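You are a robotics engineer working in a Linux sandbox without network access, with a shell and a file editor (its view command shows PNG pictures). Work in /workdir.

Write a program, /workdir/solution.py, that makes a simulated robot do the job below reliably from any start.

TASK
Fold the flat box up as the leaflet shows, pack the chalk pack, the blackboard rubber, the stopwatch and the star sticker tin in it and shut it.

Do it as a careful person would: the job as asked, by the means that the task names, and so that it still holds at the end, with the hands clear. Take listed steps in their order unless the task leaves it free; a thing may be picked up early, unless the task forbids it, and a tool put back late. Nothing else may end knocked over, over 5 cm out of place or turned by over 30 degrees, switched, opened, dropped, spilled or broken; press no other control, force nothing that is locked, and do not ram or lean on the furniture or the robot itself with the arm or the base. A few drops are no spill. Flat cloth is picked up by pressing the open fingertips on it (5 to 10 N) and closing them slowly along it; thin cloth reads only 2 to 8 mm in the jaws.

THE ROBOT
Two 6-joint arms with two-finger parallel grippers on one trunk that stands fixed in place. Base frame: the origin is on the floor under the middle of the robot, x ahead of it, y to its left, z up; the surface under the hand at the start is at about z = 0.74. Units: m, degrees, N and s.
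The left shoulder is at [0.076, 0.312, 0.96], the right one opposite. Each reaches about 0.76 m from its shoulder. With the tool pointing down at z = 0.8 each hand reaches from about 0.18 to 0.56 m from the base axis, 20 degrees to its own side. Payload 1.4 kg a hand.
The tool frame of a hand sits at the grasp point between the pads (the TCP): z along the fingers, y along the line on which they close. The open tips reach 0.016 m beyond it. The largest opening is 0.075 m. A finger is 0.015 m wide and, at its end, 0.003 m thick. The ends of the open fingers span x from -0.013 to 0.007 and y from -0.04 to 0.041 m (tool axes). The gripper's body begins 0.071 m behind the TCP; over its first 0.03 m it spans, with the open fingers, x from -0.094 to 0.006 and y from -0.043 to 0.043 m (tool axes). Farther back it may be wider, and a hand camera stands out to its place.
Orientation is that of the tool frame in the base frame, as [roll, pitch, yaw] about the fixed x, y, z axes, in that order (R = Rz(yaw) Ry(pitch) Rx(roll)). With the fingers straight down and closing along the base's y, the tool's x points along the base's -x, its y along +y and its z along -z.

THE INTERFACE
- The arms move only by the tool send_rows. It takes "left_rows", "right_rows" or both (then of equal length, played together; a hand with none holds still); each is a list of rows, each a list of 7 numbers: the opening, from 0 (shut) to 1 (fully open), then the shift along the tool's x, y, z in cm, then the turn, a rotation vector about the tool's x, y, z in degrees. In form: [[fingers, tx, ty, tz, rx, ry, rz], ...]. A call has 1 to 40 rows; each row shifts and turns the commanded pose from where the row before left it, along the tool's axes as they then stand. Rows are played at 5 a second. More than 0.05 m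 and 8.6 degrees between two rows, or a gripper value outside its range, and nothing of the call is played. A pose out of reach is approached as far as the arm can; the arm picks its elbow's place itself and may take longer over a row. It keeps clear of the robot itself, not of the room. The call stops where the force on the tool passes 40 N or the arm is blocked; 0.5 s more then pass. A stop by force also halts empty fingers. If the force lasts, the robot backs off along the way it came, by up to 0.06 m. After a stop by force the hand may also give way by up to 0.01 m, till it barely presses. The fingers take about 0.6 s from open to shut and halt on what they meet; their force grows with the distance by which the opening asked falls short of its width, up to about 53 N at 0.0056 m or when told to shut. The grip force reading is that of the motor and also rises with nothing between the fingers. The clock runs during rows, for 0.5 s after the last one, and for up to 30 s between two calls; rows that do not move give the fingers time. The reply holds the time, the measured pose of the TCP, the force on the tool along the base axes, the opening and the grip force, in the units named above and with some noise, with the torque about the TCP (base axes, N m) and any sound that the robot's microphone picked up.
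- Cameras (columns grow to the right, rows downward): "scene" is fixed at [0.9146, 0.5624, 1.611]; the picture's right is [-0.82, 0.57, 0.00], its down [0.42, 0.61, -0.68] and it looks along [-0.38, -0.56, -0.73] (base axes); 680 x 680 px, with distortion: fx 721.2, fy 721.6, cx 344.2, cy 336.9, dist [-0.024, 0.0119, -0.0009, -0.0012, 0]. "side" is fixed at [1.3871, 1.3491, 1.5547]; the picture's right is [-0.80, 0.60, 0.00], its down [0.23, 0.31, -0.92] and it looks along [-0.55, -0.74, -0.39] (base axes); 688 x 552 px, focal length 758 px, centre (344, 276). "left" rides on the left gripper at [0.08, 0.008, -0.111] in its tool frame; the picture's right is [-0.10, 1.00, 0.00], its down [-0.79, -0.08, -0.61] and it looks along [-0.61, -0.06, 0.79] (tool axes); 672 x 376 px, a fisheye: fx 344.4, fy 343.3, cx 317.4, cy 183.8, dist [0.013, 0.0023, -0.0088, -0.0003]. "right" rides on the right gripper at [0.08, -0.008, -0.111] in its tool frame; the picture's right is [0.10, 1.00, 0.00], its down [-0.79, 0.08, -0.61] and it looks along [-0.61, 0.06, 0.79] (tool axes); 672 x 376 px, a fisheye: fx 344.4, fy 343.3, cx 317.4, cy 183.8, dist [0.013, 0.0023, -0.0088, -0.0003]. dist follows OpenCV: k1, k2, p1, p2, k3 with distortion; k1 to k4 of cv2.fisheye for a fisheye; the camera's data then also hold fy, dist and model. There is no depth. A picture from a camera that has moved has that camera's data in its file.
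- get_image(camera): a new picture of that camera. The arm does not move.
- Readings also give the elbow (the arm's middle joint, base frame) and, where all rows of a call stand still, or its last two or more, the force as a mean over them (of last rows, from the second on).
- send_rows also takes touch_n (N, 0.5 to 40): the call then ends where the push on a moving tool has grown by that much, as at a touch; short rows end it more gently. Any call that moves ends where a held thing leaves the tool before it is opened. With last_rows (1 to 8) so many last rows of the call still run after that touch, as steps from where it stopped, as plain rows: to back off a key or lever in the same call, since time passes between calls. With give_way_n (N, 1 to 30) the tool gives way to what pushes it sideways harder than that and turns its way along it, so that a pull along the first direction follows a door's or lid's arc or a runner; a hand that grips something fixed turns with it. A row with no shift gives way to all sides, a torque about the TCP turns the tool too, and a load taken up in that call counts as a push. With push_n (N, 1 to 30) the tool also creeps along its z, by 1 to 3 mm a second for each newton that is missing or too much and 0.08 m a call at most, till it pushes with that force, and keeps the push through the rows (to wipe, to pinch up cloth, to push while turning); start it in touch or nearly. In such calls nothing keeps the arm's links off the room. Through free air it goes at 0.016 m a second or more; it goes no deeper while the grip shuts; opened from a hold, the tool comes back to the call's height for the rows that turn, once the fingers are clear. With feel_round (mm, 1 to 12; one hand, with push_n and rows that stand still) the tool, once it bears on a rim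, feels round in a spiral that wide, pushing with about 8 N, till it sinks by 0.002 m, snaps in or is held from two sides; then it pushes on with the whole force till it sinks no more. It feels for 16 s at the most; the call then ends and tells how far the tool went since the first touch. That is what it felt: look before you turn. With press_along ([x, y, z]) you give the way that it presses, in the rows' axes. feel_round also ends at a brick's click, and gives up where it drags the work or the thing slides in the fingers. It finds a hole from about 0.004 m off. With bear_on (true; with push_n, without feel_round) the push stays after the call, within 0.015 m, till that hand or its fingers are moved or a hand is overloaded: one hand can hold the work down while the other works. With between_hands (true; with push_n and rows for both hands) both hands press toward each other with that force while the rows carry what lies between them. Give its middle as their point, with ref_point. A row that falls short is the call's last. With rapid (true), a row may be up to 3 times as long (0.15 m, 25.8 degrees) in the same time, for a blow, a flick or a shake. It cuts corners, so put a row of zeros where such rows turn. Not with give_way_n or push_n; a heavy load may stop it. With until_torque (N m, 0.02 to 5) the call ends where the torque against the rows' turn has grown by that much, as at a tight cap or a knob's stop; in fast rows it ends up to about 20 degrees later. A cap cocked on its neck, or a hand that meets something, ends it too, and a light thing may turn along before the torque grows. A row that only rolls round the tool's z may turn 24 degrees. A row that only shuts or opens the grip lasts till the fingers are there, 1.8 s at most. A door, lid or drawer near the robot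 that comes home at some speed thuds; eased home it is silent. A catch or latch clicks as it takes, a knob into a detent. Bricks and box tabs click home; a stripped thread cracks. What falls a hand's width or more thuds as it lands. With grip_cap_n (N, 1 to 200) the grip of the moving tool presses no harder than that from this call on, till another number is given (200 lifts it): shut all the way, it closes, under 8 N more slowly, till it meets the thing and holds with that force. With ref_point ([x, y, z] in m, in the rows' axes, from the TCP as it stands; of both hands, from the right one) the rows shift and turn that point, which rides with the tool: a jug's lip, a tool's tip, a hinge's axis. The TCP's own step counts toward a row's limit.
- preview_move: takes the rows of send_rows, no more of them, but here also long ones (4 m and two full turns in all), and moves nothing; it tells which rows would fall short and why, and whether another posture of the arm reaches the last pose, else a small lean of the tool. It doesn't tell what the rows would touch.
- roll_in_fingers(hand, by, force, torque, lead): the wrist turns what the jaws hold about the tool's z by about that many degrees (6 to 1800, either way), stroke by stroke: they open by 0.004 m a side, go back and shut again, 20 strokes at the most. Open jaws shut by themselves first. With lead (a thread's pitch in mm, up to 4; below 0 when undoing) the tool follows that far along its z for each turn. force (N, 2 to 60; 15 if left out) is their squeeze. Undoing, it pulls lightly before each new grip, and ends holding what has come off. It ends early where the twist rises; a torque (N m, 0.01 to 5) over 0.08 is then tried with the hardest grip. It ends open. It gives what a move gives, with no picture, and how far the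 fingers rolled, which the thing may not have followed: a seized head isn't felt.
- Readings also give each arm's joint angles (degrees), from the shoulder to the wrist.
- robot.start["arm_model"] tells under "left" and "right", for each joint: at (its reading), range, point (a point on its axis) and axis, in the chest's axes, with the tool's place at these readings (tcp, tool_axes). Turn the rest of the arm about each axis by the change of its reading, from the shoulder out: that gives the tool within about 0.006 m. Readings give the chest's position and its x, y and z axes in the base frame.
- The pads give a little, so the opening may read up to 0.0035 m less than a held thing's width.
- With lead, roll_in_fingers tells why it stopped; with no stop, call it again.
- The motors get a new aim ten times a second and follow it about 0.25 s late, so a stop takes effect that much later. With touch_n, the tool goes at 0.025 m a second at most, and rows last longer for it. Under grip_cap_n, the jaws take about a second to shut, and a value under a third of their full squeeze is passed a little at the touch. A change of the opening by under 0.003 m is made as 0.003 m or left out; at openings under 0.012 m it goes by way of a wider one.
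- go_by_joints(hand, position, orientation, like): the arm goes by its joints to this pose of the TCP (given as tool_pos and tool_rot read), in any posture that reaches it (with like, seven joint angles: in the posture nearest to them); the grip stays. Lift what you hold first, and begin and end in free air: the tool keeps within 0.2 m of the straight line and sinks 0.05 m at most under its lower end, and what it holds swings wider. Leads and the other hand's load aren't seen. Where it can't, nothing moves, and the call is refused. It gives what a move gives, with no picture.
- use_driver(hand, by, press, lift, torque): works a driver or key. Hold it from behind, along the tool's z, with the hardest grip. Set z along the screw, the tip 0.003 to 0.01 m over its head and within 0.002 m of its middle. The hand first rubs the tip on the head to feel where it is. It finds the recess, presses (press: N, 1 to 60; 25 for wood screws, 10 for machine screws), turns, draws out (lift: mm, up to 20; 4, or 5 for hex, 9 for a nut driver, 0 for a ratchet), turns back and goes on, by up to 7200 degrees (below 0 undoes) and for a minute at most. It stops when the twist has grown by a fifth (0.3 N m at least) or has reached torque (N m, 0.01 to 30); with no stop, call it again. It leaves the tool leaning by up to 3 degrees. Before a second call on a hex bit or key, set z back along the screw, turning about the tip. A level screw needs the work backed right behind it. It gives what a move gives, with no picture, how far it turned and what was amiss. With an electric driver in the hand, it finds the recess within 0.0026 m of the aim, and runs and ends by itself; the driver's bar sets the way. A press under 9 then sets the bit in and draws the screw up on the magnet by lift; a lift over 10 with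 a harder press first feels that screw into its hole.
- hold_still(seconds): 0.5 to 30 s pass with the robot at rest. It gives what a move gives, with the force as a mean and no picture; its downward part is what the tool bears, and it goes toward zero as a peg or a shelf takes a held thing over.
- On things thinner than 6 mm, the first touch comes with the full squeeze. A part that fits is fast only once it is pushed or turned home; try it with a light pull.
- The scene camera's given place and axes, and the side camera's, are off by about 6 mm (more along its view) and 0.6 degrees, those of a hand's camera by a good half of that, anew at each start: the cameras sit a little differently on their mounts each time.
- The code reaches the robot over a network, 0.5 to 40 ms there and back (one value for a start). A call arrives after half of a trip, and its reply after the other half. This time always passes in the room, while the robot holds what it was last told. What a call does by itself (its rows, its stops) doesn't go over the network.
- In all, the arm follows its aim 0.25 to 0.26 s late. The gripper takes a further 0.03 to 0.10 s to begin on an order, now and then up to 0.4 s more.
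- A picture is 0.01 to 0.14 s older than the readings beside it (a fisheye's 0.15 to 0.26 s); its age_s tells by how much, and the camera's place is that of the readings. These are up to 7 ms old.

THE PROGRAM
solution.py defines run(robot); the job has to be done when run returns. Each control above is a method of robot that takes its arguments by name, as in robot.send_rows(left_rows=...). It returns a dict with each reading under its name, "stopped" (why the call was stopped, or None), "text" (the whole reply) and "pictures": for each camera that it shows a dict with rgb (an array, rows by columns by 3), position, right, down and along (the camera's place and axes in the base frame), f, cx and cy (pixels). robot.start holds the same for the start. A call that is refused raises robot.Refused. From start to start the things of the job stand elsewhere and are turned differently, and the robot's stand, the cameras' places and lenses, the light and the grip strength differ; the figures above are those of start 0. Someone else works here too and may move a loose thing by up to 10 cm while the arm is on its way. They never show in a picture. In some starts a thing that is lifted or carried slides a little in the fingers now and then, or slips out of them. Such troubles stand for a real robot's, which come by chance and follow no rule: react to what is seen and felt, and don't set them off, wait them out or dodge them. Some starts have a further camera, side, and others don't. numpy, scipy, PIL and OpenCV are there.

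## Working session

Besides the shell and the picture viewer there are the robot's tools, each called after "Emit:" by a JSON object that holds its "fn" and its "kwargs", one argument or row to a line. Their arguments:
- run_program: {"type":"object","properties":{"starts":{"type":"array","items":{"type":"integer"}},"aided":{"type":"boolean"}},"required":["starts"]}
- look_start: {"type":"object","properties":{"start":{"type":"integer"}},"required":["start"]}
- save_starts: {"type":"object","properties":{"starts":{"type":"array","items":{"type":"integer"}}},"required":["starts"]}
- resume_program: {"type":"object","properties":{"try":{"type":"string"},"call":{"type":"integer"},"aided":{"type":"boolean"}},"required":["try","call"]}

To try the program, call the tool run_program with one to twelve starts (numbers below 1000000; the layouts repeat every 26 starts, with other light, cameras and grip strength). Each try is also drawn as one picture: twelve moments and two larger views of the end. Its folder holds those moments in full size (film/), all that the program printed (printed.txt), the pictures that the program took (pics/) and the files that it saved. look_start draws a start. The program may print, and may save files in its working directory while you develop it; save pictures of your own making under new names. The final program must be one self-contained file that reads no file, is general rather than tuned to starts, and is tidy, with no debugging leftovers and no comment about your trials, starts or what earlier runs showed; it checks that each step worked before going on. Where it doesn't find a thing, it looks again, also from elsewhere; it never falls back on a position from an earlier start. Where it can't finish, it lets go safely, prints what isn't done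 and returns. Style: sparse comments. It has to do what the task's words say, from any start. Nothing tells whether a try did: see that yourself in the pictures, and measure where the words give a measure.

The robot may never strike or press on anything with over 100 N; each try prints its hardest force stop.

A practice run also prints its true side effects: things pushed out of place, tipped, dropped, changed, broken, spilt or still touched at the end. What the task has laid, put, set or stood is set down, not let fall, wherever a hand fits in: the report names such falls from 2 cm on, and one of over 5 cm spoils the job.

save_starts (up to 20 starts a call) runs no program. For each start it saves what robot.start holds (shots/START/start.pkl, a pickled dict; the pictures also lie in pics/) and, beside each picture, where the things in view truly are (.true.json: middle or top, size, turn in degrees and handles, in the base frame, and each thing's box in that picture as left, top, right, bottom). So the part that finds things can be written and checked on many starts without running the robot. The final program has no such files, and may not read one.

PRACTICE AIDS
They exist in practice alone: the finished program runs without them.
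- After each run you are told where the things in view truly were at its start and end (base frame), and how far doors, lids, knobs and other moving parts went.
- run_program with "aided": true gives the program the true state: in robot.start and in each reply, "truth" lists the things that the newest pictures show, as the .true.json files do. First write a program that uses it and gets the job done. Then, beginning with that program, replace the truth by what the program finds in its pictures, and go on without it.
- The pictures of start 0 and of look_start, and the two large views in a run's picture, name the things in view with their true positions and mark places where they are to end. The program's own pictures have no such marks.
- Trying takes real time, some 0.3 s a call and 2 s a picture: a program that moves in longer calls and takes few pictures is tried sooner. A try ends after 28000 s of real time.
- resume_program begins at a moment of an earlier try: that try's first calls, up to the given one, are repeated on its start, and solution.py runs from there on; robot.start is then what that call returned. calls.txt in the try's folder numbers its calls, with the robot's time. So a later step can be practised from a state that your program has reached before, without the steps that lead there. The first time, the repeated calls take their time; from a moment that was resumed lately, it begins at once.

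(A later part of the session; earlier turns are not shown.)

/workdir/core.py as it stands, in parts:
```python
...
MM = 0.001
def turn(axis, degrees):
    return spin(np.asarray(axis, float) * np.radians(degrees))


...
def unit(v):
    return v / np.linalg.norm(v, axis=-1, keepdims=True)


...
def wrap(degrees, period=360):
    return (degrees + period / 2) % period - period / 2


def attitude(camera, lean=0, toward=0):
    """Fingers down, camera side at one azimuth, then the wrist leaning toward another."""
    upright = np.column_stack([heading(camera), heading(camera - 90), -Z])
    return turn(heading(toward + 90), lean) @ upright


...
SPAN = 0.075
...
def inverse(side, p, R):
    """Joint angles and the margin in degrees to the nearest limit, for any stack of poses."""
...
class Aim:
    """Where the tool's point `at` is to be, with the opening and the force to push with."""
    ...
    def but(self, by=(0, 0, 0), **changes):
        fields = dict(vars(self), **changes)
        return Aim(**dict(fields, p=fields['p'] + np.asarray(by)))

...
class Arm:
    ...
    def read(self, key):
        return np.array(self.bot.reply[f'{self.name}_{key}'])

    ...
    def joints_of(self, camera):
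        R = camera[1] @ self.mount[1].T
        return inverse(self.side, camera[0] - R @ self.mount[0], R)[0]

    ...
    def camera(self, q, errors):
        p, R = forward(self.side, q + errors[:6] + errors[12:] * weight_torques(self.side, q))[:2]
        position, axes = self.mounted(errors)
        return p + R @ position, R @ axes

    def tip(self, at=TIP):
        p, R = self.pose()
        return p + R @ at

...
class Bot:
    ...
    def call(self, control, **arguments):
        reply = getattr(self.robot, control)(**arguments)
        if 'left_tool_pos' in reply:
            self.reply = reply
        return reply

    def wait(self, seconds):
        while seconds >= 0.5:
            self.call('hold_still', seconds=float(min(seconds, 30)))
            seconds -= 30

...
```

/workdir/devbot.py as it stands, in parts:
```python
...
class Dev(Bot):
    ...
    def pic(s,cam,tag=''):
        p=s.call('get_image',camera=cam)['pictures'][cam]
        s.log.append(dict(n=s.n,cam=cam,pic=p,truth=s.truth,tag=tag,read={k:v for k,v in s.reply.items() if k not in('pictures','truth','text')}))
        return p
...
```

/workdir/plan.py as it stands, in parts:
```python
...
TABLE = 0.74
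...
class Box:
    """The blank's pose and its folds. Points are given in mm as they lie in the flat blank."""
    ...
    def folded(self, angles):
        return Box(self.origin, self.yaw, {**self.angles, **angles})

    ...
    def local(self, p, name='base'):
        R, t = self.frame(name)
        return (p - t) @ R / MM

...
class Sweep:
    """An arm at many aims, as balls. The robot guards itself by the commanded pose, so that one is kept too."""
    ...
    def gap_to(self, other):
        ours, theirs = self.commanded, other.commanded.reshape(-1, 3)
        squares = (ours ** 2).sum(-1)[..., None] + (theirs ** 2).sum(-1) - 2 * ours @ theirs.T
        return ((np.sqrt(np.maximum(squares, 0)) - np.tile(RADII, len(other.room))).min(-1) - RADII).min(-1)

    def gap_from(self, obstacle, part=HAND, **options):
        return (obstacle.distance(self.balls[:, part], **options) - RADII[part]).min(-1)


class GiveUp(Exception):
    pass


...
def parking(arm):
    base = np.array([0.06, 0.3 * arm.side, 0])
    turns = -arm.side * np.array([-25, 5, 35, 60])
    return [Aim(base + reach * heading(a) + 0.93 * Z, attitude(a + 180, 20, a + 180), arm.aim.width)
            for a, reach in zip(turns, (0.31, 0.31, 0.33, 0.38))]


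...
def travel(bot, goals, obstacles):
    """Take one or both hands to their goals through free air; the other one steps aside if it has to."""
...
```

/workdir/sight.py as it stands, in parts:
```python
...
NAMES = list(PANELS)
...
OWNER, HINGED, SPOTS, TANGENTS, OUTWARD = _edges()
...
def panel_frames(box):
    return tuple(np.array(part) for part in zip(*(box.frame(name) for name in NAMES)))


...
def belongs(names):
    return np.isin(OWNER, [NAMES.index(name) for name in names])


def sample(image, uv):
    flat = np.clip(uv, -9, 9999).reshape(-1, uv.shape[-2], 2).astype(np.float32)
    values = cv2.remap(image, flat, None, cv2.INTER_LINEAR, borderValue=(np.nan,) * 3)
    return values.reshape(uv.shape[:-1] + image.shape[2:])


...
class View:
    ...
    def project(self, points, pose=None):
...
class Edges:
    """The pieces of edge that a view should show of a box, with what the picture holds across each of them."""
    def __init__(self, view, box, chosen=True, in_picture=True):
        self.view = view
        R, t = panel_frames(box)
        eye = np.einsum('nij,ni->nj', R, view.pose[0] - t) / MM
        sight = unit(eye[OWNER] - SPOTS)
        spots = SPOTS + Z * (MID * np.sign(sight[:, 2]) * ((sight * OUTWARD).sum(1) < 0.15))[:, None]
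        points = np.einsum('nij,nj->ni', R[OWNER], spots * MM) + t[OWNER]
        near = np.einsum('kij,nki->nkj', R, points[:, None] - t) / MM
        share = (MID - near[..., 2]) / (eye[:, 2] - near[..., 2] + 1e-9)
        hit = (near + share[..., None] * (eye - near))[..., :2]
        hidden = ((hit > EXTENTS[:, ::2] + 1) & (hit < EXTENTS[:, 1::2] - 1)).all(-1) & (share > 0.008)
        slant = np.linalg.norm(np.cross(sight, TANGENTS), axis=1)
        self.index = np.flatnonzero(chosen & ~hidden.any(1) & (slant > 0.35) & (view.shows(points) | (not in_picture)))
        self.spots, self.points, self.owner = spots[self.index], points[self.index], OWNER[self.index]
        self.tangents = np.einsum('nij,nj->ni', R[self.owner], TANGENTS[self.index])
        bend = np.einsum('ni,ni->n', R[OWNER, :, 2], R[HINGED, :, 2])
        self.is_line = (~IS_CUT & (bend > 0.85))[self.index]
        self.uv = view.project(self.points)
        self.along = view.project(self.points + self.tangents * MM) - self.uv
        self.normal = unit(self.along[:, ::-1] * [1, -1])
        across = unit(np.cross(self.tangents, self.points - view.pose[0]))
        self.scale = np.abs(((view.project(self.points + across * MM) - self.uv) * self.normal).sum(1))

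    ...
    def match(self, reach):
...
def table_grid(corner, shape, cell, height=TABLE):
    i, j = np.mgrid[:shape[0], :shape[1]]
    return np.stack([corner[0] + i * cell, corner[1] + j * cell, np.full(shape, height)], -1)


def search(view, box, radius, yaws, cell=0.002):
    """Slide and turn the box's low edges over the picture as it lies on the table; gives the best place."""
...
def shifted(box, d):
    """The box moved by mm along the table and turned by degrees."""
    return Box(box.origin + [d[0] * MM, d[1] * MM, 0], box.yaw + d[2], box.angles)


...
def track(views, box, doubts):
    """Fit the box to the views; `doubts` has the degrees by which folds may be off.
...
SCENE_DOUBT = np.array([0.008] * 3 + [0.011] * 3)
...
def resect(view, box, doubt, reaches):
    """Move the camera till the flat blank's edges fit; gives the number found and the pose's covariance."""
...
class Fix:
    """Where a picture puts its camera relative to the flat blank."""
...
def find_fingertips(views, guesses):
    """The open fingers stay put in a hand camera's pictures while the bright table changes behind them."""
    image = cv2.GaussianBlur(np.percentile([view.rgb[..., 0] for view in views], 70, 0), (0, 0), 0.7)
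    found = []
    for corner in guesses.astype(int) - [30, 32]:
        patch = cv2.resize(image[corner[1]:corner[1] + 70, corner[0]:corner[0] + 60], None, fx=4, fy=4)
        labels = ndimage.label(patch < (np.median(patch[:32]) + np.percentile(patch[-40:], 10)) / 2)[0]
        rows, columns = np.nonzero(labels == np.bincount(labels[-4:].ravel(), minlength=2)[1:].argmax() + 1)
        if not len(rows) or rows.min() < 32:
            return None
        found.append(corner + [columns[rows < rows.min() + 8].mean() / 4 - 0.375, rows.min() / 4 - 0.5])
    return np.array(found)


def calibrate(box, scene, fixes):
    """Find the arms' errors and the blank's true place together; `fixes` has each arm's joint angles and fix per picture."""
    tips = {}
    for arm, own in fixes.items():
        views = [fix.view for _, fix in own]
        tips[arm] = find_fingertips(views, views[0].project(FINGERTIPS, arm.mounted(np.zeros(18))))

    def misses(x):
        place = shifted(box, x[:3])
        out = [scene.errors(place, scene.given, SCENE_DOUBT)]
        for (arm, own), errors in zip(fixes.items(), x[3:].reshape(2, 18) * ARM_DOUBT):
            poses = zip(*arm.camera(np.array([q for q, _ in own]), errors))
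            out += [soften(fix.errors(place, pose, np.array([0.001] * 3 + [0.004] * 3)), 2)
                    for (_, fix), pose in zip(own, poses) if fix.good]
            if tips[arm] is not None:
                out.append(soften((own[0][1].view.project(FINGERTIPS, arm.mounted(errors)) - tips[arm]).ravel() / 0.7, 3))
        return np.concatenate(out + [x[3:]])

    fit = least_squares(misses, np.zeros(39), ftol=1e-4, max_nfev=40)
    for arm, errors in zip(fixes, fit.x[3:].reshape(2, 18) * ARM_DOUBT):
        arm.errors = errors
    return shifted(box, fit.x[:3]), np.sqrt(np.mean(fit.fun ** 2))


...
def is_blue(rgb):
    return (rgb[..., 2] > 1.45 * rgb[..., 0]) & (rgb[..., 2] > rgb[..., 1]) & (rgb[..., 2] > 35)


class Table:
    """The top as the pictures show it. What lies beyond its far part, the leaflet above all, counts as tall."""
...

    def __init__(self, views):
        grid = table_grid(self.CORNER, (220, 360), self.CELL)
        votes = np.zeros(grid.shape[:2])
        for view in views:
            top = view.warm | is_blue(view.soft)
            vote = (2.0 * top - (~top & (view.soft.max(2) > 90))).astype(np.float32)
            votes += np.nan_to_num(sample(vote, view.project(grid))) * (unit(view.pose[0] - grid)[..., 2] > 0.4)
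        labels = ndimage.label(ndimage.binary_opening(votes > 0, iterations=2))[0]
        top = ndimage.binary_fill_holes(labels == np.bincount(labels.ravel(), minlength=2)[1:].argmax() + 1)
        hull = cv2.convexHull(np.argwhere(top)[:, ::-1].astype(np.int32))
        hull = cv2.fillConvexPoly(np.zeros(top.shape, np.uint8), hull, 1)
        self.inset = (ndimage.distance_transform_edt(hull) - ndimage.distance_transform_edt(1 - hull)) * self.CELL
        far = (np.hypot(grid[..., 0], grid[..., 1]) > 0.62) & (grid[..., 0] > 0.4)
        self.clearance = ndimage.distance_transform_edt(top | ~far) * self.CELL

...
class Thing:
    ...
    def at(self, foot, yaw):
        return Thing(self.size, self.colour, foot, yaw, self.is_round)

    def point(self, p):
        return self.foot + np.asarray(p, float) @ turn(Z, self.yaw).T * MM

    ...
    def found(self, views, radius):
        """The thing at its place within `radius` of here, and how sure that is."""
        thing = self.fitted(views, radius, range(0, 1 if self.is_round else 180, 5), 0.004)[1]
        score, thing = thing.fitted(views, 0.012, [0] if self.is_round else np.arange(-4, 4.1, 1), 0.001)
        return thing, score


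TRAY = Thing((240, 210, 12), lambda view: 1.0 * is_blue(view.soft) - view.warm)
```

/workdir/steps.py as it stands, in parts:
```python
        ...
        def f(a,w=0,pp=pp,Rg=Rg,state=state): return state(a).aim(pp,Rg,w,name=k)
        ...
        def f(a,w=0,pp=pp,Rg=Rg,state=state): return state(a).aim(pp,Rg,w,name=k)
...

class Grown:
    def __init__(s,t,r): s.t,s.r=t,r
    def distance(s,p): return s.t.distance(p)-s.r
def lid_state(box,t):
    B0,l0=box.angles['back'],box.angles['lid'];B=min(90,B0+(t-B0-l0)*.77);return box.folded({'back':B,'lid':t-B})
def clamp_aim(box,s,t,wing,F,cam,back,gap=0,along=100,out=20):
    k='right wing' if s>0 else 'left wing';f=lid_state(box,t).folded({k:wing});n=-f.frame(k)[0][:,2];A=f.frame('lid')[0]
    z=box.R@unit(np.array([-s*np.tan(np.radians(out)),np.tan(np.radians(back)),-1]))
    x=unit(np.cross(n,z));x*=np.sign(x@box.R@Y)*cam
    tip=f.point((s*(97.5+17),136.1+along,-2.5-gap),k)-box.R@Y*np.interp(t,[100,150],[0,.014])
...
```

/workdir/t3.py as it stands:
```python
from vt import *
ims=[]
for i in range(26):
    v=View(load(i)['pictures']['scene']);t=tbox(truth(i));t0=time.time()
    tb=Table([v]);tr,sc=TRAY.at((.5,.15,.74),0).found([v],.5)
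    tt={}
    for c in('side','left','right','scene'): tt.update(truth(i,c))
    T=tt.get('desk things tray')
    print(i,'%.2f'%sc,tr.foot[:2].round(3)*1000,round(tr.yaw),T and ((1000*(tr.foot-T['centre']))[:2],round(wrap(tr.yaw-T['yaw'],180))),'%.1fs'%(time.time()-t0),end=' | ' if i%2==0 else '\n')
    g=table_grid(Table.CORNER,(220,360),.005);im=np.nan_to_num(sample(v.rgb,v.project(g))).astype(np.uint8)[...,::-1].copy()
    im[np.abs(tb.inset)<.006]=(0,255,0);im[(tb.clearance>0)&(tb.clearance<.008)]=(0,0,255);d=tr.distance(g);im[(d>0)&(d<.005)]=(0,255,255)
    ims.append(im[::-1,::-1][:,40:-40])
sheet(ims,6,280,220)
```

View /workdir/v/a.png

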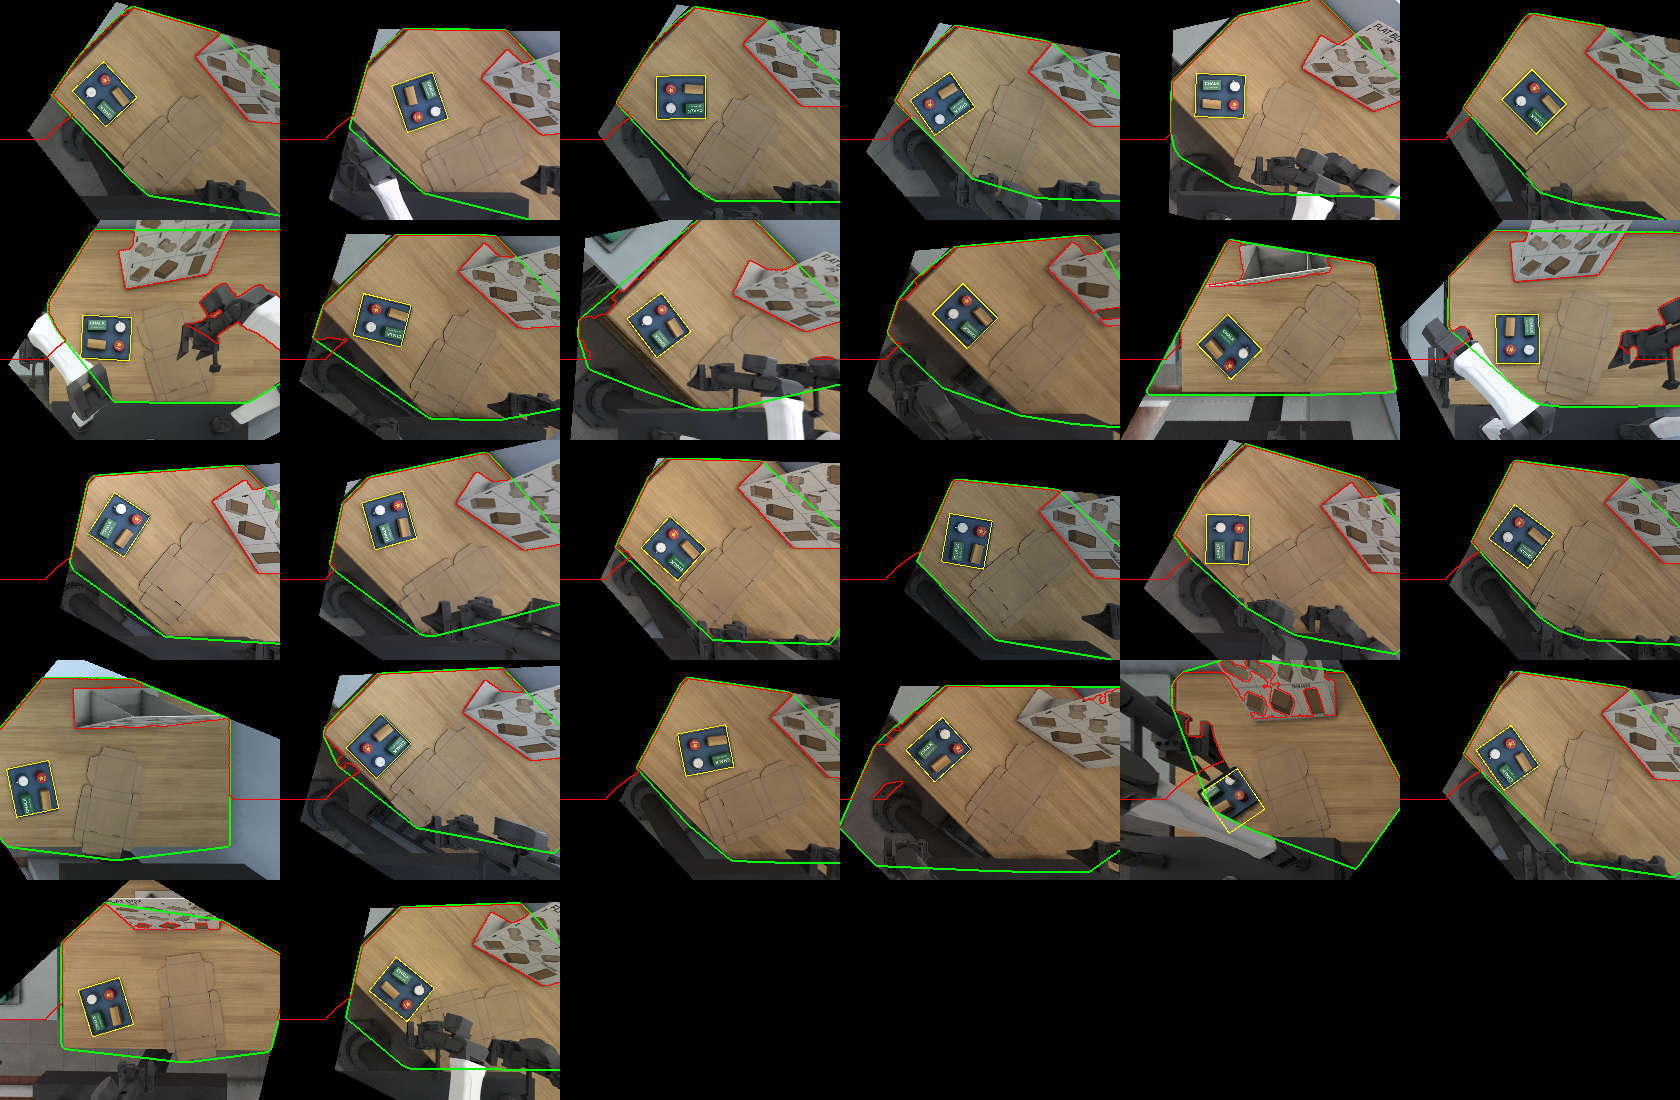

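```bash
cd /workdir && python - <<'E'
s=open('/workdir/sight.py').read()
a=s.index("    def __init__(self, views):\n        grid");b=s.index("        self.inset =")
s=s[:a]+'''    def __init__(self, views, box):
        grid = table_grid(self.CORNER, (220, 360), self.CELL)
        votes = np.zeros(grid.shape[:2])
        for view in views:
            red = view.soft[..., 0]
            wood = red > 1.35 * view.soft[..., 2]
            top = wood & (red > 0.62 * np.percentile(red * wood, 90)) | is_blue(view.soft)
            vote = (2.0 * top - (~top & (view.soft.max(2) > 90))).astype(np.float32)
            votes += np.nan_to_num(sample(vote, view.project(grid))) * (unit(view.pose[0] - grid)[..., 2] > 0.4)
        blank = (np.abs(box.local(grid)[..., :2] - [0, 73]) < [160, 275]).all(-1)
        labels = ndimage.label(ndimage.binary_opening((votes > 0) | blank, iterations=3))[0]
        top = ndimage.binary_fill_holes(labels == np.bincount(labels.ravel(), minlength=2)[1:].argmax() + 1)
        bare = ndimage.binary_opening(top & ~blank, iterations=2) | (np.linalg.norm(grid - box.origin, axis=-1) < 0.08)
        hull = cv2.convexHull(np.argwhere(bare)[:, ::-1].astype(np.int32))
        hull = cv2.fillConvexPoly(np.zeros(top.shape, np.uint8), hull, 1)
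'''+s[b:]
open('/workdir/sight.py','w').write(s)
E
sed -i 's/Table(\[v\])/Table([v],t)/; s/^    print(i,.*//; s/sheet(ims,6,280,220)/sheet(ims,7,200,157)/' t3.py; python t3.py
cat > job.py <<'E'


# ---------------------------------------------------------------- choosing moves

HOVER = 0.06 * Z


class Again(Exception):
    """Things are not as the step took them to be."""


def natural(arm, p, lean=0, twist=0):
    """The camera and the lean toward the arm's own base."""
    inward = np.degrees(np.arctan2(0.3 * arm.side - p[1], 0.06 - p[0]))
    return attitude(inward + twist, lean, inward)


def lean_of(aim):
    return np.degrees(np.arccos(np.clip(-aim.R[2, 2], -1, 1)))


def margins(arm, paths, obstacles=(), other=None):
    """The least room along each of some equally long paths."""
    sweep = Sweep(arm, [aim for path in paths for aim in path])
    room = np.min([sweep.room] + [sweep.gap_from(thing) for thing in obstacles], 0)
    if other:
        room = np.minimum(room, sweep.gap_to(other) - 0.012)
    return room.reshape(len(paths), -1).min(1)


def about(aim, p, axis, degrees):
    Q = turn(axis, degrees)
    return aim.but(p=p + Q @ (aim.p - p), R=Q @ aim.R)


def carried(aim, old, new):
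    Q = turn(Z, new.yaw - old.yaw)
    return aim.but(p=new.origin + Q @ (aim.p - old.origin), R=Q @ aim.R)


def between(old, new, share):
    return Box(old.origin + (new.origin - old.origin) * share, old.yaw + wrap(new.yaw - old.yaw) * share, old.angles)


def slack(aim):
    return aim.but(force=np.zeros(3))


def backed(aim, distance, **changes):
    return slack(aim).but(-distance * aim.R[:, 2], **changes)


def widths(aim, *mm):
    return [aim.but(width=w * MM) for w in mm]


# ---------------------------------------------------------------- looking


class Station:
    """The robot with what it knows of the box, the table and the tray."""

    def __init__(self, robot):
        self.bot = Bot(robot)
        self.arms = self.left, self.right = self.bot.left, self.bot.right
        self.box = Box([0.4, -0.1, TABLE], -120)
        self.scene = View(robot.start['pictures']['scene'])
        self.lenses = {arm: View(robot.start['pictures'][arm.name]) for arm in self.arms}
        self.table = self.tray = None
        self.chance = np.random.default_rng(0)

    def other(self, arm):
        return self.right if arm is self.left else self.left

    @property
    def around(self):
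        return [thing for thing in (self.table, self.tray and Grown(self.tray, 0.012)) if thing]

    def go(self, goals, *more):
        travel(self.bot, goals, [self.box, *self.around, *more])

    def scene_view(self):
        view = View(self.bot.call('get_image', camera='scene')['pictures']['scene'])
        view.pose = self.scene.pose
        return view

    def hand_view(self, arm):
        self.bot.wait(0.5)
        view = View(self.bot.call('get_image', camera=arm.name)['pictures'][arm.name])
        view.joints = arm.joints_of(view.pose)
        view.pose = arm.camera(view.joints, arm.errors)
        return view

    def in_sight(self, arm, aims, points):
        """How many of the points the hand's camera has in its picture, clear of the fingers, at each aim."""
        lens, counts = self.lenses[arm], []
        for aim in aims:
            pose = aim.tcp + aim.R @ arm.mount[0], aim.R @ arm.mount[1]
            u, v = (lens.project(points, pose) / lens.rgb.shape[1::-1]).T
            near = np.linalg.norm(points - pose[0], axis=1) < 0.45
            counts.append((near & (np.abs(u - 0.5) < 0.47) & (v > 0.03) & (v < 0.7)).sum())
        return np.array(counts)

    def viewpoints(self, arm, points):
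        """Poses from which the hand's camera shows a good part of the points, the best first."""
        aims = []
        for _ in range(700):
            p = np.r_[points.mean(0)[:2] + self.chance.uniform(-0.22, 0.22, 2), TABLE + self.chance.uniform(0.08, 0.19)]
            aims.append(Aim(p, attitude(*self.chance.uniform(0, [360, 35, 360])), arm.aim.width))
        free = margins(arm, [[aim] for aim in aims], [Grown(thing, 0.025) for thing in [self.box, *self.around]]) > 0.012
        aims = [aim for aim, ok in zip(aims, free) if ok]
        counts = self.in_sight(arm, aims, points)
        return [aims[i] for i in np.argsort(-counts) if counts[i] > 0.45 * counts.max()]

    def stand_aside(self, points, arms=None):
        """Park the arms where they hide least of the points from the scene camera."""
        eye, goals = self.scene.pose[0], {}
        for arm in arms or self.arms:
            places = parking(arm)[:3]
            balls = Sweep(arm, places).balls
            shadows = eye + (balls - eye) * ((eye[2] - TABLE) / (eye[2] - balls[..., 2:]))
            hidden = (np.linalg.norm(shadows[:, :, None] - points, axis=-1).min(1) < 0.07).mean(1)
            goals[arm] = places[np.argmin(hidden + [0.04, 0, 0.06])]
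        self.go(goals)

    def edge_points(self, names=NAMES):
        R, t = panel_frames(self.box)
        return (np.einsum('nij,nj->ni', R[OWNER], SPOTS * MM) + t[OWNER])[belongs(names)]

    def find_blank(self):
        """Look for the flat blank with the scene camera, and with the hands' if that fails."""
        views = [self.scene]
        for attempt in range(5):
            if attempt:
                arm = self.arms[attempt % 2]
                self.go({arm: parking(arm)[1 + attempt // 2].but(R=natural(arm, parking(arm)[1 + attempt // 2].p))})
                views.append(self.hand_view(arm))
            else:
                self.stand_aside(self.edge_points())
                views.append(self.scene_view())
            box = search(views[-1], Box([0.4, 0, TABLE], 0), 0.36, range(0, 360, 2))[1]
            pose = views[-1].pose
            good, views[-1].pose = Fix(views[-1], box).good, pose
            if good:
                self.box, self.table = box, Table(views, box)
                self.tray = TRAY.at((0.5, 0.1, TABLE), 0).found(views, 0.55)[0]
                return views
        raise GiveUp('the flat box is nowhere to be seen')

    def tour(self, arm, count=9):
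        """Picture the flat blank from postures that differ as much as they can."""
        aims = self.viewpoints(arm, self.edge_points())
        joints = np.array([inverse(arm.side, aim.tcp, aim.R)[0] for aim in aims]) * [2, 1.5, 1.5, 1, 1.3, 0.6]
        chosen = [0] if aims else []
        while len(chosen) < min(count, len(aims)):
            chosen.append(np.linalg.norm(joints[:, None] - joints[chosen], axis=-1).min(1).argmax())
        fixes = []
        while chosen:
            nearest = min(chosen, key=lambda i: np.abs(inverse(arm.side, aims[i].tcp, aims[i].R)[0] - arm.q).max())
            chosen.remove(nearest)
            self.go({arm: aims[nearest].but(width=SPAN)})
            view = self.hand_view(arm)
            fixes.append((view.joints, Fix(view, self.box)))
        self.stand_aside(self.edge_points(), [arm])
        return fixes

    def survey(self):
        """Find the blank, and use it to learn where the hands and the cameras really are."""
        given = self.scene.pose
        for _ in range(3):
            self.scene.pose = given
            views = self.find_blank()
            fixes = {arm: self.tour(arm) for arm in self.arms}
            scene = self.scene_view()
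            now = search(scene, self.box, 0.12, range(-20, 21, 2))[1]
            before = search(views[1], self.box, 0.04, range(-4, 5, 2))[1]
            if np.linalg.norm(now.origin - before.origin) > 0.007 or min(sum(f.good for _, f in own) for own in fixes.values()) < 5:
                continue
            self.box = calibrate(self.box, Fix(scene, now), fixes)
            for arm, own in fixes.items():
                arm.aim = Aim(arm.tip(), arm.pose()[1], SPAN)
                for q, fix in own:
                    fix.view.pose = arm.camera(q, arm.errors)
                    views.append(fix.view)
            Q = turn(Z, self.box.yaw - now.yaw)
            scene.pose = self.box.origin + Q @ (given[0] - now.origin), Q @ given[1]
            resect(scene, self.box, SCENE_DOUBT, (8, 5, 3, 3))
            views[0].pose = views[1].pose = scene.pose
            self.scene, self.table = scene, Table(views + [scene], self.box)
            self.tray = self.tray.found(views + [scene], 0.15)[0]
            return
        raise GiveUp('the cameras could not be squared with the flat box')

    def look(self, expected=(), doubts=(), sharp=3.0):
        """Find the box anew. Folds are expected at some angles, give or take `doubts`; look from elsewhere if need be."""
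        doubts = dict(doubts)
        self.box = self.box.folded(dict(expected))
        views = [self.scene_view()] + [self.hand_view(arm) for arm in self.arms
                                       if self.in_sight(arm, [arm.aim], self.edge_points())[0] > 20]
        for attempt in range(5):
            box, share, spread = track(views, self.box, doubts)
            if share < 0.55 and attempt:
                moved = search(views[0], self.box, 0.14, range(-40, 41, 2))[1]
                box, share, spread = max((box, share, spread), track(views, moved, doubts), key=lambda fit: fit[1])
            vague = [name for name in doubts if spread[name] > sharp]
            if share > 0.55 and spread['place'] < 1.5 and (not vague or attempt > 2):
                self.box = box
                return
            points = self.edge_points(vague or NAMES)
            if attempt == 0:
                self.stand_aside(self.edge_points())
                views[0] = self.scene_view()
            else:
                arm = self.arms[attempt % 2]
                for aim in self.viewpoints(arm, points)[:1]:
                    self.go({arm: aim})
                    views.append(self.hand_view(arm))
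        raise GiveUp('the box is out of sight')

    def approach(self, goals):
        """Go to where a step begins, and make sure that the box has stayed where it was."""
        self.go(goals)
        arm = max(goals, key=lambda arm: self.in_sight(arm, [arm.aim], self.edge_points())[0])
        edges = Edges(self.hand_view(arm), self.box).match(4)
        if edges.found.sum() < 0.55 * edges.seen.sum() + 4:
            before = self.box
            self.look()
            if np.abs(before.local(self.box.point((0, 100, 0))) - [0, 100, 0]).max() > 3 or abs(before.yaw - self.box.yaw) > 1.5:
                raise Again
            self.go(goals)
E
python - <<'E'
s=open('/workdir/sight.py').read()
s=s.replace("    return shifted(box, fit.x[:3]), np.sqrt(np.mean(fit.fun ** 2))","    return shifted(box, fit.x[:3])")
open('/workdir/sight.py','w').write(s)
s=open('/workdir/plan.py').read()
s=s.replace('''class GiveUp(Exception):''','''class Grown:
    def __init__(self, thing, by):
        self.thing, self.by = thing, by

    def distance(self, points):
        return self.thing.distance(points) - self.by


class GiveUp(Exception):''')
open('/workdir/plan.py','w').write(s)
E
```

```text
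(no output)
```

View /workdir/v/a.png

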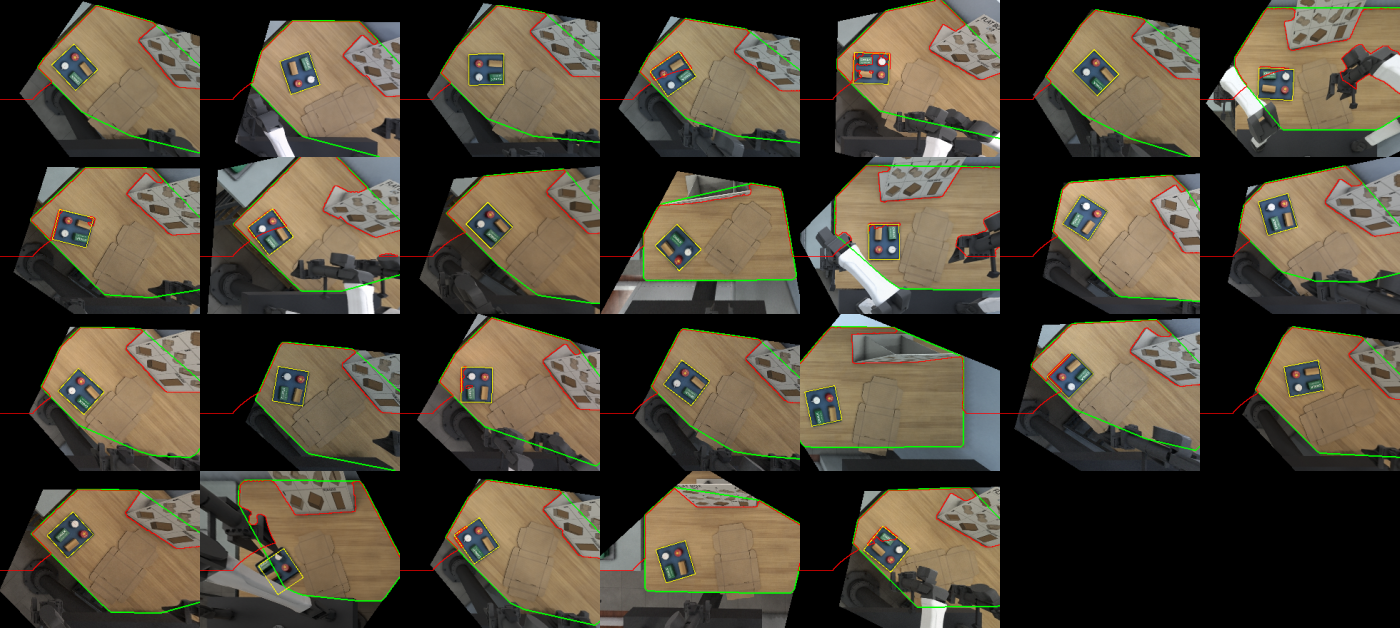

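```bash
cd /workdir && for r in 035 036 037 041 042 047 048 051; do echo "== $r"; d=$(ls -d runs/${r}_*); awk '/^def run/{f=1} f' $d/solution.py | cut -c1-420; done; tail -22 runs/035_start14/printed.txt | cut -c1-190; cat runs/036_start14/printed.txt | cut -c1-200
```

```text
== 035
def run(robot):
    b=Dev(robot,14,129,'033_start14');L,R=b.left,b.right;A=b.A
    try:
        b.box=b.box.folded({'left side':77,'right side':88})
        overfold(b,'left side',150,15)
        b.box=b.box.folded({k:-13 for k in PANELS if 'ear' in k})
        for k in('right front ear','left front ear','right back ear','left back ear'): fold_ear(b,k)
        crease_front(b)
        fold_front(b)
    finally: b.dump()
== 036
def run(robot):
    b=Dev(robot,14,292,'035_start14');L,R=b.left,b.right;A=b.A
    try:
        cam=(0,-30,0)
        L.relax()
        L.move(yz(b,-62,20,0,30,1,cam));b.st('a',L)
        L.follow(*[yz(b,-60,z,0,32,1,cam) for z in(12,6,6,6)],stride=1);b.st('low',L);b.pic('left')
        for w in(24,18,12,0,0):
            L.move(yz(b,-89,6,0,w,-1,cam));b.wait(.5);b.st(str(w),L);snd(b)
        b.pic('left')
    finally: b.dump()
== 037
def run(robot):
    b=Dev(robot,14,318,'036_start14');L,R=b.left,b.right;A=b.A
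    try:
        b.box=b.box.folded({'left side':90,'right side':90,'front':90,'top':81,'inner':99,**{k:80 for k in PANELS if 'ear' in k}})
        if hasattr(robot,'st'): L.jump(b.box.aim((-30,-84,4),attitude(0)));R.jump(parking(R)[1])
        else: R.move(*unhold(R))
        g=L.aim.but(p=L.tip(),at=TIP);L.move(*[g.but(width=w) for w in(.015,.025,.03,.03)],g.but(.08*Z,width=.03));b.locate();b.st('start',L,R)
        g=b.box.aim((-20,-83,22),attitude(180),40);travel(b,{L:g.but(.06*Z)},[b.box]);L.move(g,*[g.but(width=w) for w in(.03,.02,.01,0,0,0)])
        raise_back(b);b.box=b.box.folded({'back':50,'lid':35})
        carry(b,L,(.34,-.12,.74),-102)
        g=L.aim.but(force=0*Z);L.move(g,*[g.but(width=w) for w in(.015,.025,.03,.03)],g.but(.08*Z,width=.03));b.locate();b.st('free');b.pic('scene')
    finally: b.dump()
== 041
def run(robot):
    b=Dev(robot,14,375,'040_start14');L,R=b.left,b.right;A=b.A
    try:
        b.box=b.box.folded({'left side':90,'right side':90,'front':90,'top':81,'inner':99,**{k:89 for k in PANELS if 'ear' in k},'back':29})
        if hasattr(robot,'st'): R.jump(b.box.aim((101,66,24),attitude(-90,25,-90)));L.jump(parking(L)[1])
        R.aim=R.aim.but(p=R.tip());R.move(R.aim.but(force=-6*Z));let_go(b,R);b.locate();travel(b,{R:parking(R)[1]},[b.box])
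        take_front(b,L,-20,180);carry(b,L,(.34,-.12,.74),-102)
        crease_lid(b,105)
        if hasattr(robot,'st'): b.box=b.box.folded({'lid':55})
        print(b.box.angles['lid']);let_go(b,L)
        fold_lid_flap(b,R,'right wing',(140,130,120,110,100))
        fold_lid_flap(b,L,'left wing',(140,130,120,110,100));fold_lid_flap(b,R,'tuck',(150,140,130,120),25)
    finally: b.dump()
== 042
def run(robot):
    b=Dev(robot,14,389,'041_start14');L,R=b.left,b.right;A=b.A
    try:
        b.box=b.box.folded({'left side':90,'right side':90,'front':90,'top':81,'inner':99,**{k:89 for k in PANELS if 'ear' in k},'back':29})
        crease_lid(b,82)
        assert b.box.angles['lid']>25
        let_go(b,L)
        fold_lid_flap(b,R,'right wing',(140,130,120,110,100))
        fold_lid_flap(b,L,'left wing',(130,120,110,100));fold_lid_flap(b,R,'tuck',(150,140,130,120),25)
    finally: b.dump()
== 047
def run(robot):
    b=Dev(robot,14,438,'043_start14');L,R=b.left,b.right;A=b.A
    try:
        b.box=b.box.folded({'left side':90,'right side':90,'front':90,'top':81,'inner':99,**{k:89 for k in PANELS if 'ear' in k},'back':34,'lid':12,'right wing':74,'tuck':71})
        if mock(robot):
            L.jump(b.box.aim((-20,-83,22),attitude(180),0));L.aim.width=0;R.jump(parking(R)[1])
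        let_go(b,L)
        fold_lid_flap(b,L,'left wing',(130,120,115,110,100),25)
        let_go(b,R);travel(b,{R:parking(R)[1]},[b.box])
        take_front(b,L,-30,180,0);b.st('held',L)
        at=close_lid(b,R,L)
        for t in(130,140,150,158,165):
            R.move(at(t-5,0,2),at(t,0,2));b.st(str(t),R)
            if t in(140,165): b.pic('scene')
    finally: b.dump()
== 048
def run(robot):
    b=Dev(robot,14,438,'043_start14');L,R=b.left,b.right;A=b.A
    try:
        b.box=b.box.folded({'left side':90,'right side':90,'front':90,'top':81,'inner':99,**{k:89 for k in PANELS if 'ear' in k},'back':34,'lid':12,'right wing':74,'tuck':71})
        if mock(robot):
            L.jump(b.box.aim((-20,-83,22),attitude(180),0));L.aim.width=0;R.jump(parking(R)[1])
        let_go(b,L)
        fold_lid_flap(b,L,'left wing',(130,120,115,110,100),25)
        let_go(b,R);travel(b,{R:parking(R)[1]},[b.box]);b.locate()
        take_front(b,L,-30,180,0);b.st('held',L)
        carry(b,L,(.35,-.13,.74),-125)
        if mock(robot): b.box=Box((.35,-.13,.74),-125,b.box.angles);b.locate=lambda:0
        b.pic('scene');b.locate();b.st('ready');print(b.box.angles)
        at=close_lid(b,R,L)
        for t in(122,130,138,146,154):
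            R.move(at(t,0,np.interp(t,[120,150],[6,4])));b.st(str(t),R)
            if t in(138,154): b.pic('scene')
    finally: b.dump()
== 051
def run(robot):
    b=Dev(robot,14,473,'050_start14');L,R=b.left,b.right;A=b.A
    try:
        b.box=b.box.folded({'left side':90,'right side':90,'front':90,'top':81,'inner':99,**{k:89 for k in PANELS if 'ear' in k},'back':34,'lid':13,'right wing':74,'left wing':66,'tuck':71})
        if mock(robot):
            L.jump(b.box.aim((-34,-83,22),attitude(180),0));L.aim.width=0;R.jump(parking(R)[1])
        let_go(b,L);take_front(b,L,-55,180,35);b.st('held',L)
        precrease(b);let_go(b,L)
        if mock(robot): b.box=b.box.folded({'back':52,'lid':26})
        travel(b,{R:parking(R)[0]},[b.box]);b.pic('scene');b.locate();b.st('free')
        things={k:Block(b.truth[k]['centre'],b.truth[k]['yaw'],b.truth[k]['size']) for k in SLOTS}
        for k in SLOTS: pack_item(b,k,things)
        L.move(L.aim,grip_cap_n=200);travel(b,{L:parking(L)[1]},[b.box]);b.pic('scene');b.locate();b.st('packed');print([I(b.inbox(np.array(b.truth[k]['centre']))) for k in SLOTS if k in b.truth])
    finally: b.dump()
right back ear ('right', -1, -13, 90, 57) 135 (-65,-165,3) 37
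top #214 t581 box(-4,1,2) 0 t0 Ls=86 Rs=89 LF=79 RF=77 RB=133 |r (81,69,35) e(-3,4,5) F(-4,3,-3) w2 |l (-65,-167,1) e(0,-2,-2) F(0,2,9) w0
off #219 t609 box(0,0,2) -0 t0 Rs=89 LF=79 RF=77 RB=79
left back ear ('right', 1, 17, 90, 36) 135 (-65,-165,3) 37
top #229 t625 box(0,0,2) -0 t1 Ls=88 LF=79 RF=77 LB=135 RB=79 F=-2 |r (-72,54,37) e(0,1,7) F(4,-2,-1) w2 |l (-64,-167,1) e(1,-2,-2) F(0,0,8) w0
off #234 t653 box(0,0,2) -1 t0 Ls=88 LF=79 LB=80 RB=79
(-90, 25, 50) 25 (10,-116,3)
grip #242 t670 box(0,0,1) 0 t0 Ls=88 Rs=90 LF=79 RF=77 RB=58 |l (10,-119,1) e(0,-3,-2) F(-1,-3,22) w0 |r (103,48,36) e(2,-2,10) F(0,1,5) w2
tipped #244 t673 box(-1,-28,66) 0 t48 Ls=84 Rs=89 LF=82 RF=86 RB=65 F=48 B=-2 |l (10,-119,1) e(0,-3,-2) F(-2,-4,22) w0 |r (101,-25,126) e(0,-7,4) F(-4,1,1) w2
back #250 t679 box(-6,-1,3) -1 t1 Rs=89 LF=79 RF=80 LB=80 RB=65 F=19 |r (100,48,37) e(-2,-2,11) F(3,-5,3) w2
free #252 t681 box(0,0,2) -0 t0 Rs=89 LF=79 RF=80 LB=80 RB=64 F=19
(0, -60, 15) 0.010134545794165208
(65,25,3) 23
bear True (-3,1,0) (0,0,3) (3,0,14)
down #262 t694 box(0,0,1) -0 t0 Ls=84 Rs=89 LF=79 RF=80 LB=80 RB=64 F=19 |l (-60,-201,26) e(0,5,5) F(-1,1,2) w0 |r (67,22,2) e(0,-1,-1) F(-4,2,13) w0
up #272 t701 box(3,8,1) -1 t0 Ls=82 Rs=83 LF=87 RF=88 LB=80 RB=65 F=79 T=6 I=6 |l (-32,-91,86) e(-2,-1,-3) F(-2,-9,0) w62
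over #282 t706 box(3,8,1) -1 t0 Ls=83 Rs=83 LF=101 RF=101 LB=80 RB=65 F=92 T=58 I=15 |l (-29,-45,59) e(1,0,2) F(-1,-6,9) w53
over2 #288 t709 box(3,8,1) -1 t0 Ls=90 Rs=90 LF=90 RF=90 LB=80 RB=65 F=88 T=95 I=43 |l (-29,-49,26) e(1,5,-1) F(-1,-2,5) w35
in #292 t712 box(3,8,1) -1 t0 Ls=90 Rs=90 LF=90 RF=90 LB=80 RB=65 F=89 T=96 I=63 |l (-28,-66,21) e(2,10,7) F(-2,-6,6) w18
pinch #294 t713 box(3,8,2) -1 t0 Ls=90 Rs=90 LF=90 RF=90 LB=80 RB=65 F=89 T=95 I=65 |l (-29,-64,23) e(1,11,8) F(0,-9,1) w18
off #296 t715 box(3,8,1) -1 t0 Ls=88 Rs=89 LF=86 RF=86 LB=80 RB=65 F=51 T=53 I=33 |l (-29,-80,95) e(1,3,5) F(-1,-5,-2) w30
done #298 t717 box(3,8,2) -1 t0 Ls=88 Rs=89 LF=86 RF=86 LB=80 RB=65 F=51 T=53 I=33
a #294 t713 box(0,0,1) 0 t0 Ls=90 Rs=90 LF=90 RF=90 LB=80 RB=65 F=89 T=97 I=61 |l (-28,-65,10) e(2,-3,-10) F(-1,-4,3) w31
low #302 t716 box(0,0,1) 0 t0 Ls=90 Rs=90 LF=90 RF=90 LB=80 RB=65 F=89 T=97 I=61 |l (-29,-62,2) e(1,-2,-4) F(0,7,3) w31
24 #306 t718 box(0,-1,1) 0 t0 Ls=90 Rs=90 LF=90 RF=90 LB=80 RB=65 F=89 T=95 I=65 |l (-29,-90,2) e(1,-1,-4) F(0,7,0) w25
    [] grip 10.4
  stopped 308 stopped in row 1 (left hand): the held thing left the tool; the commanded pose is now the measured one
18 #309 t720 box(0,0,1) 0 t0 Ls=90 Rs=90 LF=90 RF=90 LB=80 RB=65 F=90 T=79 I=100 |l (-30,-86,3) e(0,0,0) F(0,0,0) w18
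    [] grip 0.1
12 #312 t722 box(0,-1,1) 0 t0 Ls=90 Rs=90 LF=90 RF=90 LB=80 RB=65 F=90 T=80 I=99 |l (-31,-90,3) e(-1,-1,-3) F(1,6,-2) w12
    [] grip 0.0
0 #315 t725 box(0,-4,2) 0 t0 Ls=90 Rs=90 LF=90 RF=90 LB=80 RB=65 F=90 T=81 I=100 |l (-30,-87,4) e(0,2,-2) F(0,6,0) w8
    [] grip 58.6
0 #318 t726 box(0,-4,2) 0 t0 Ls=90 Rs=90 LF=90 RF=90 LB=80 RB=65 F=90 T=81 I=100 |l (-30,-87,4) e(0,2,-2) F(0,6,0) w8
    [] grip 58.2
```

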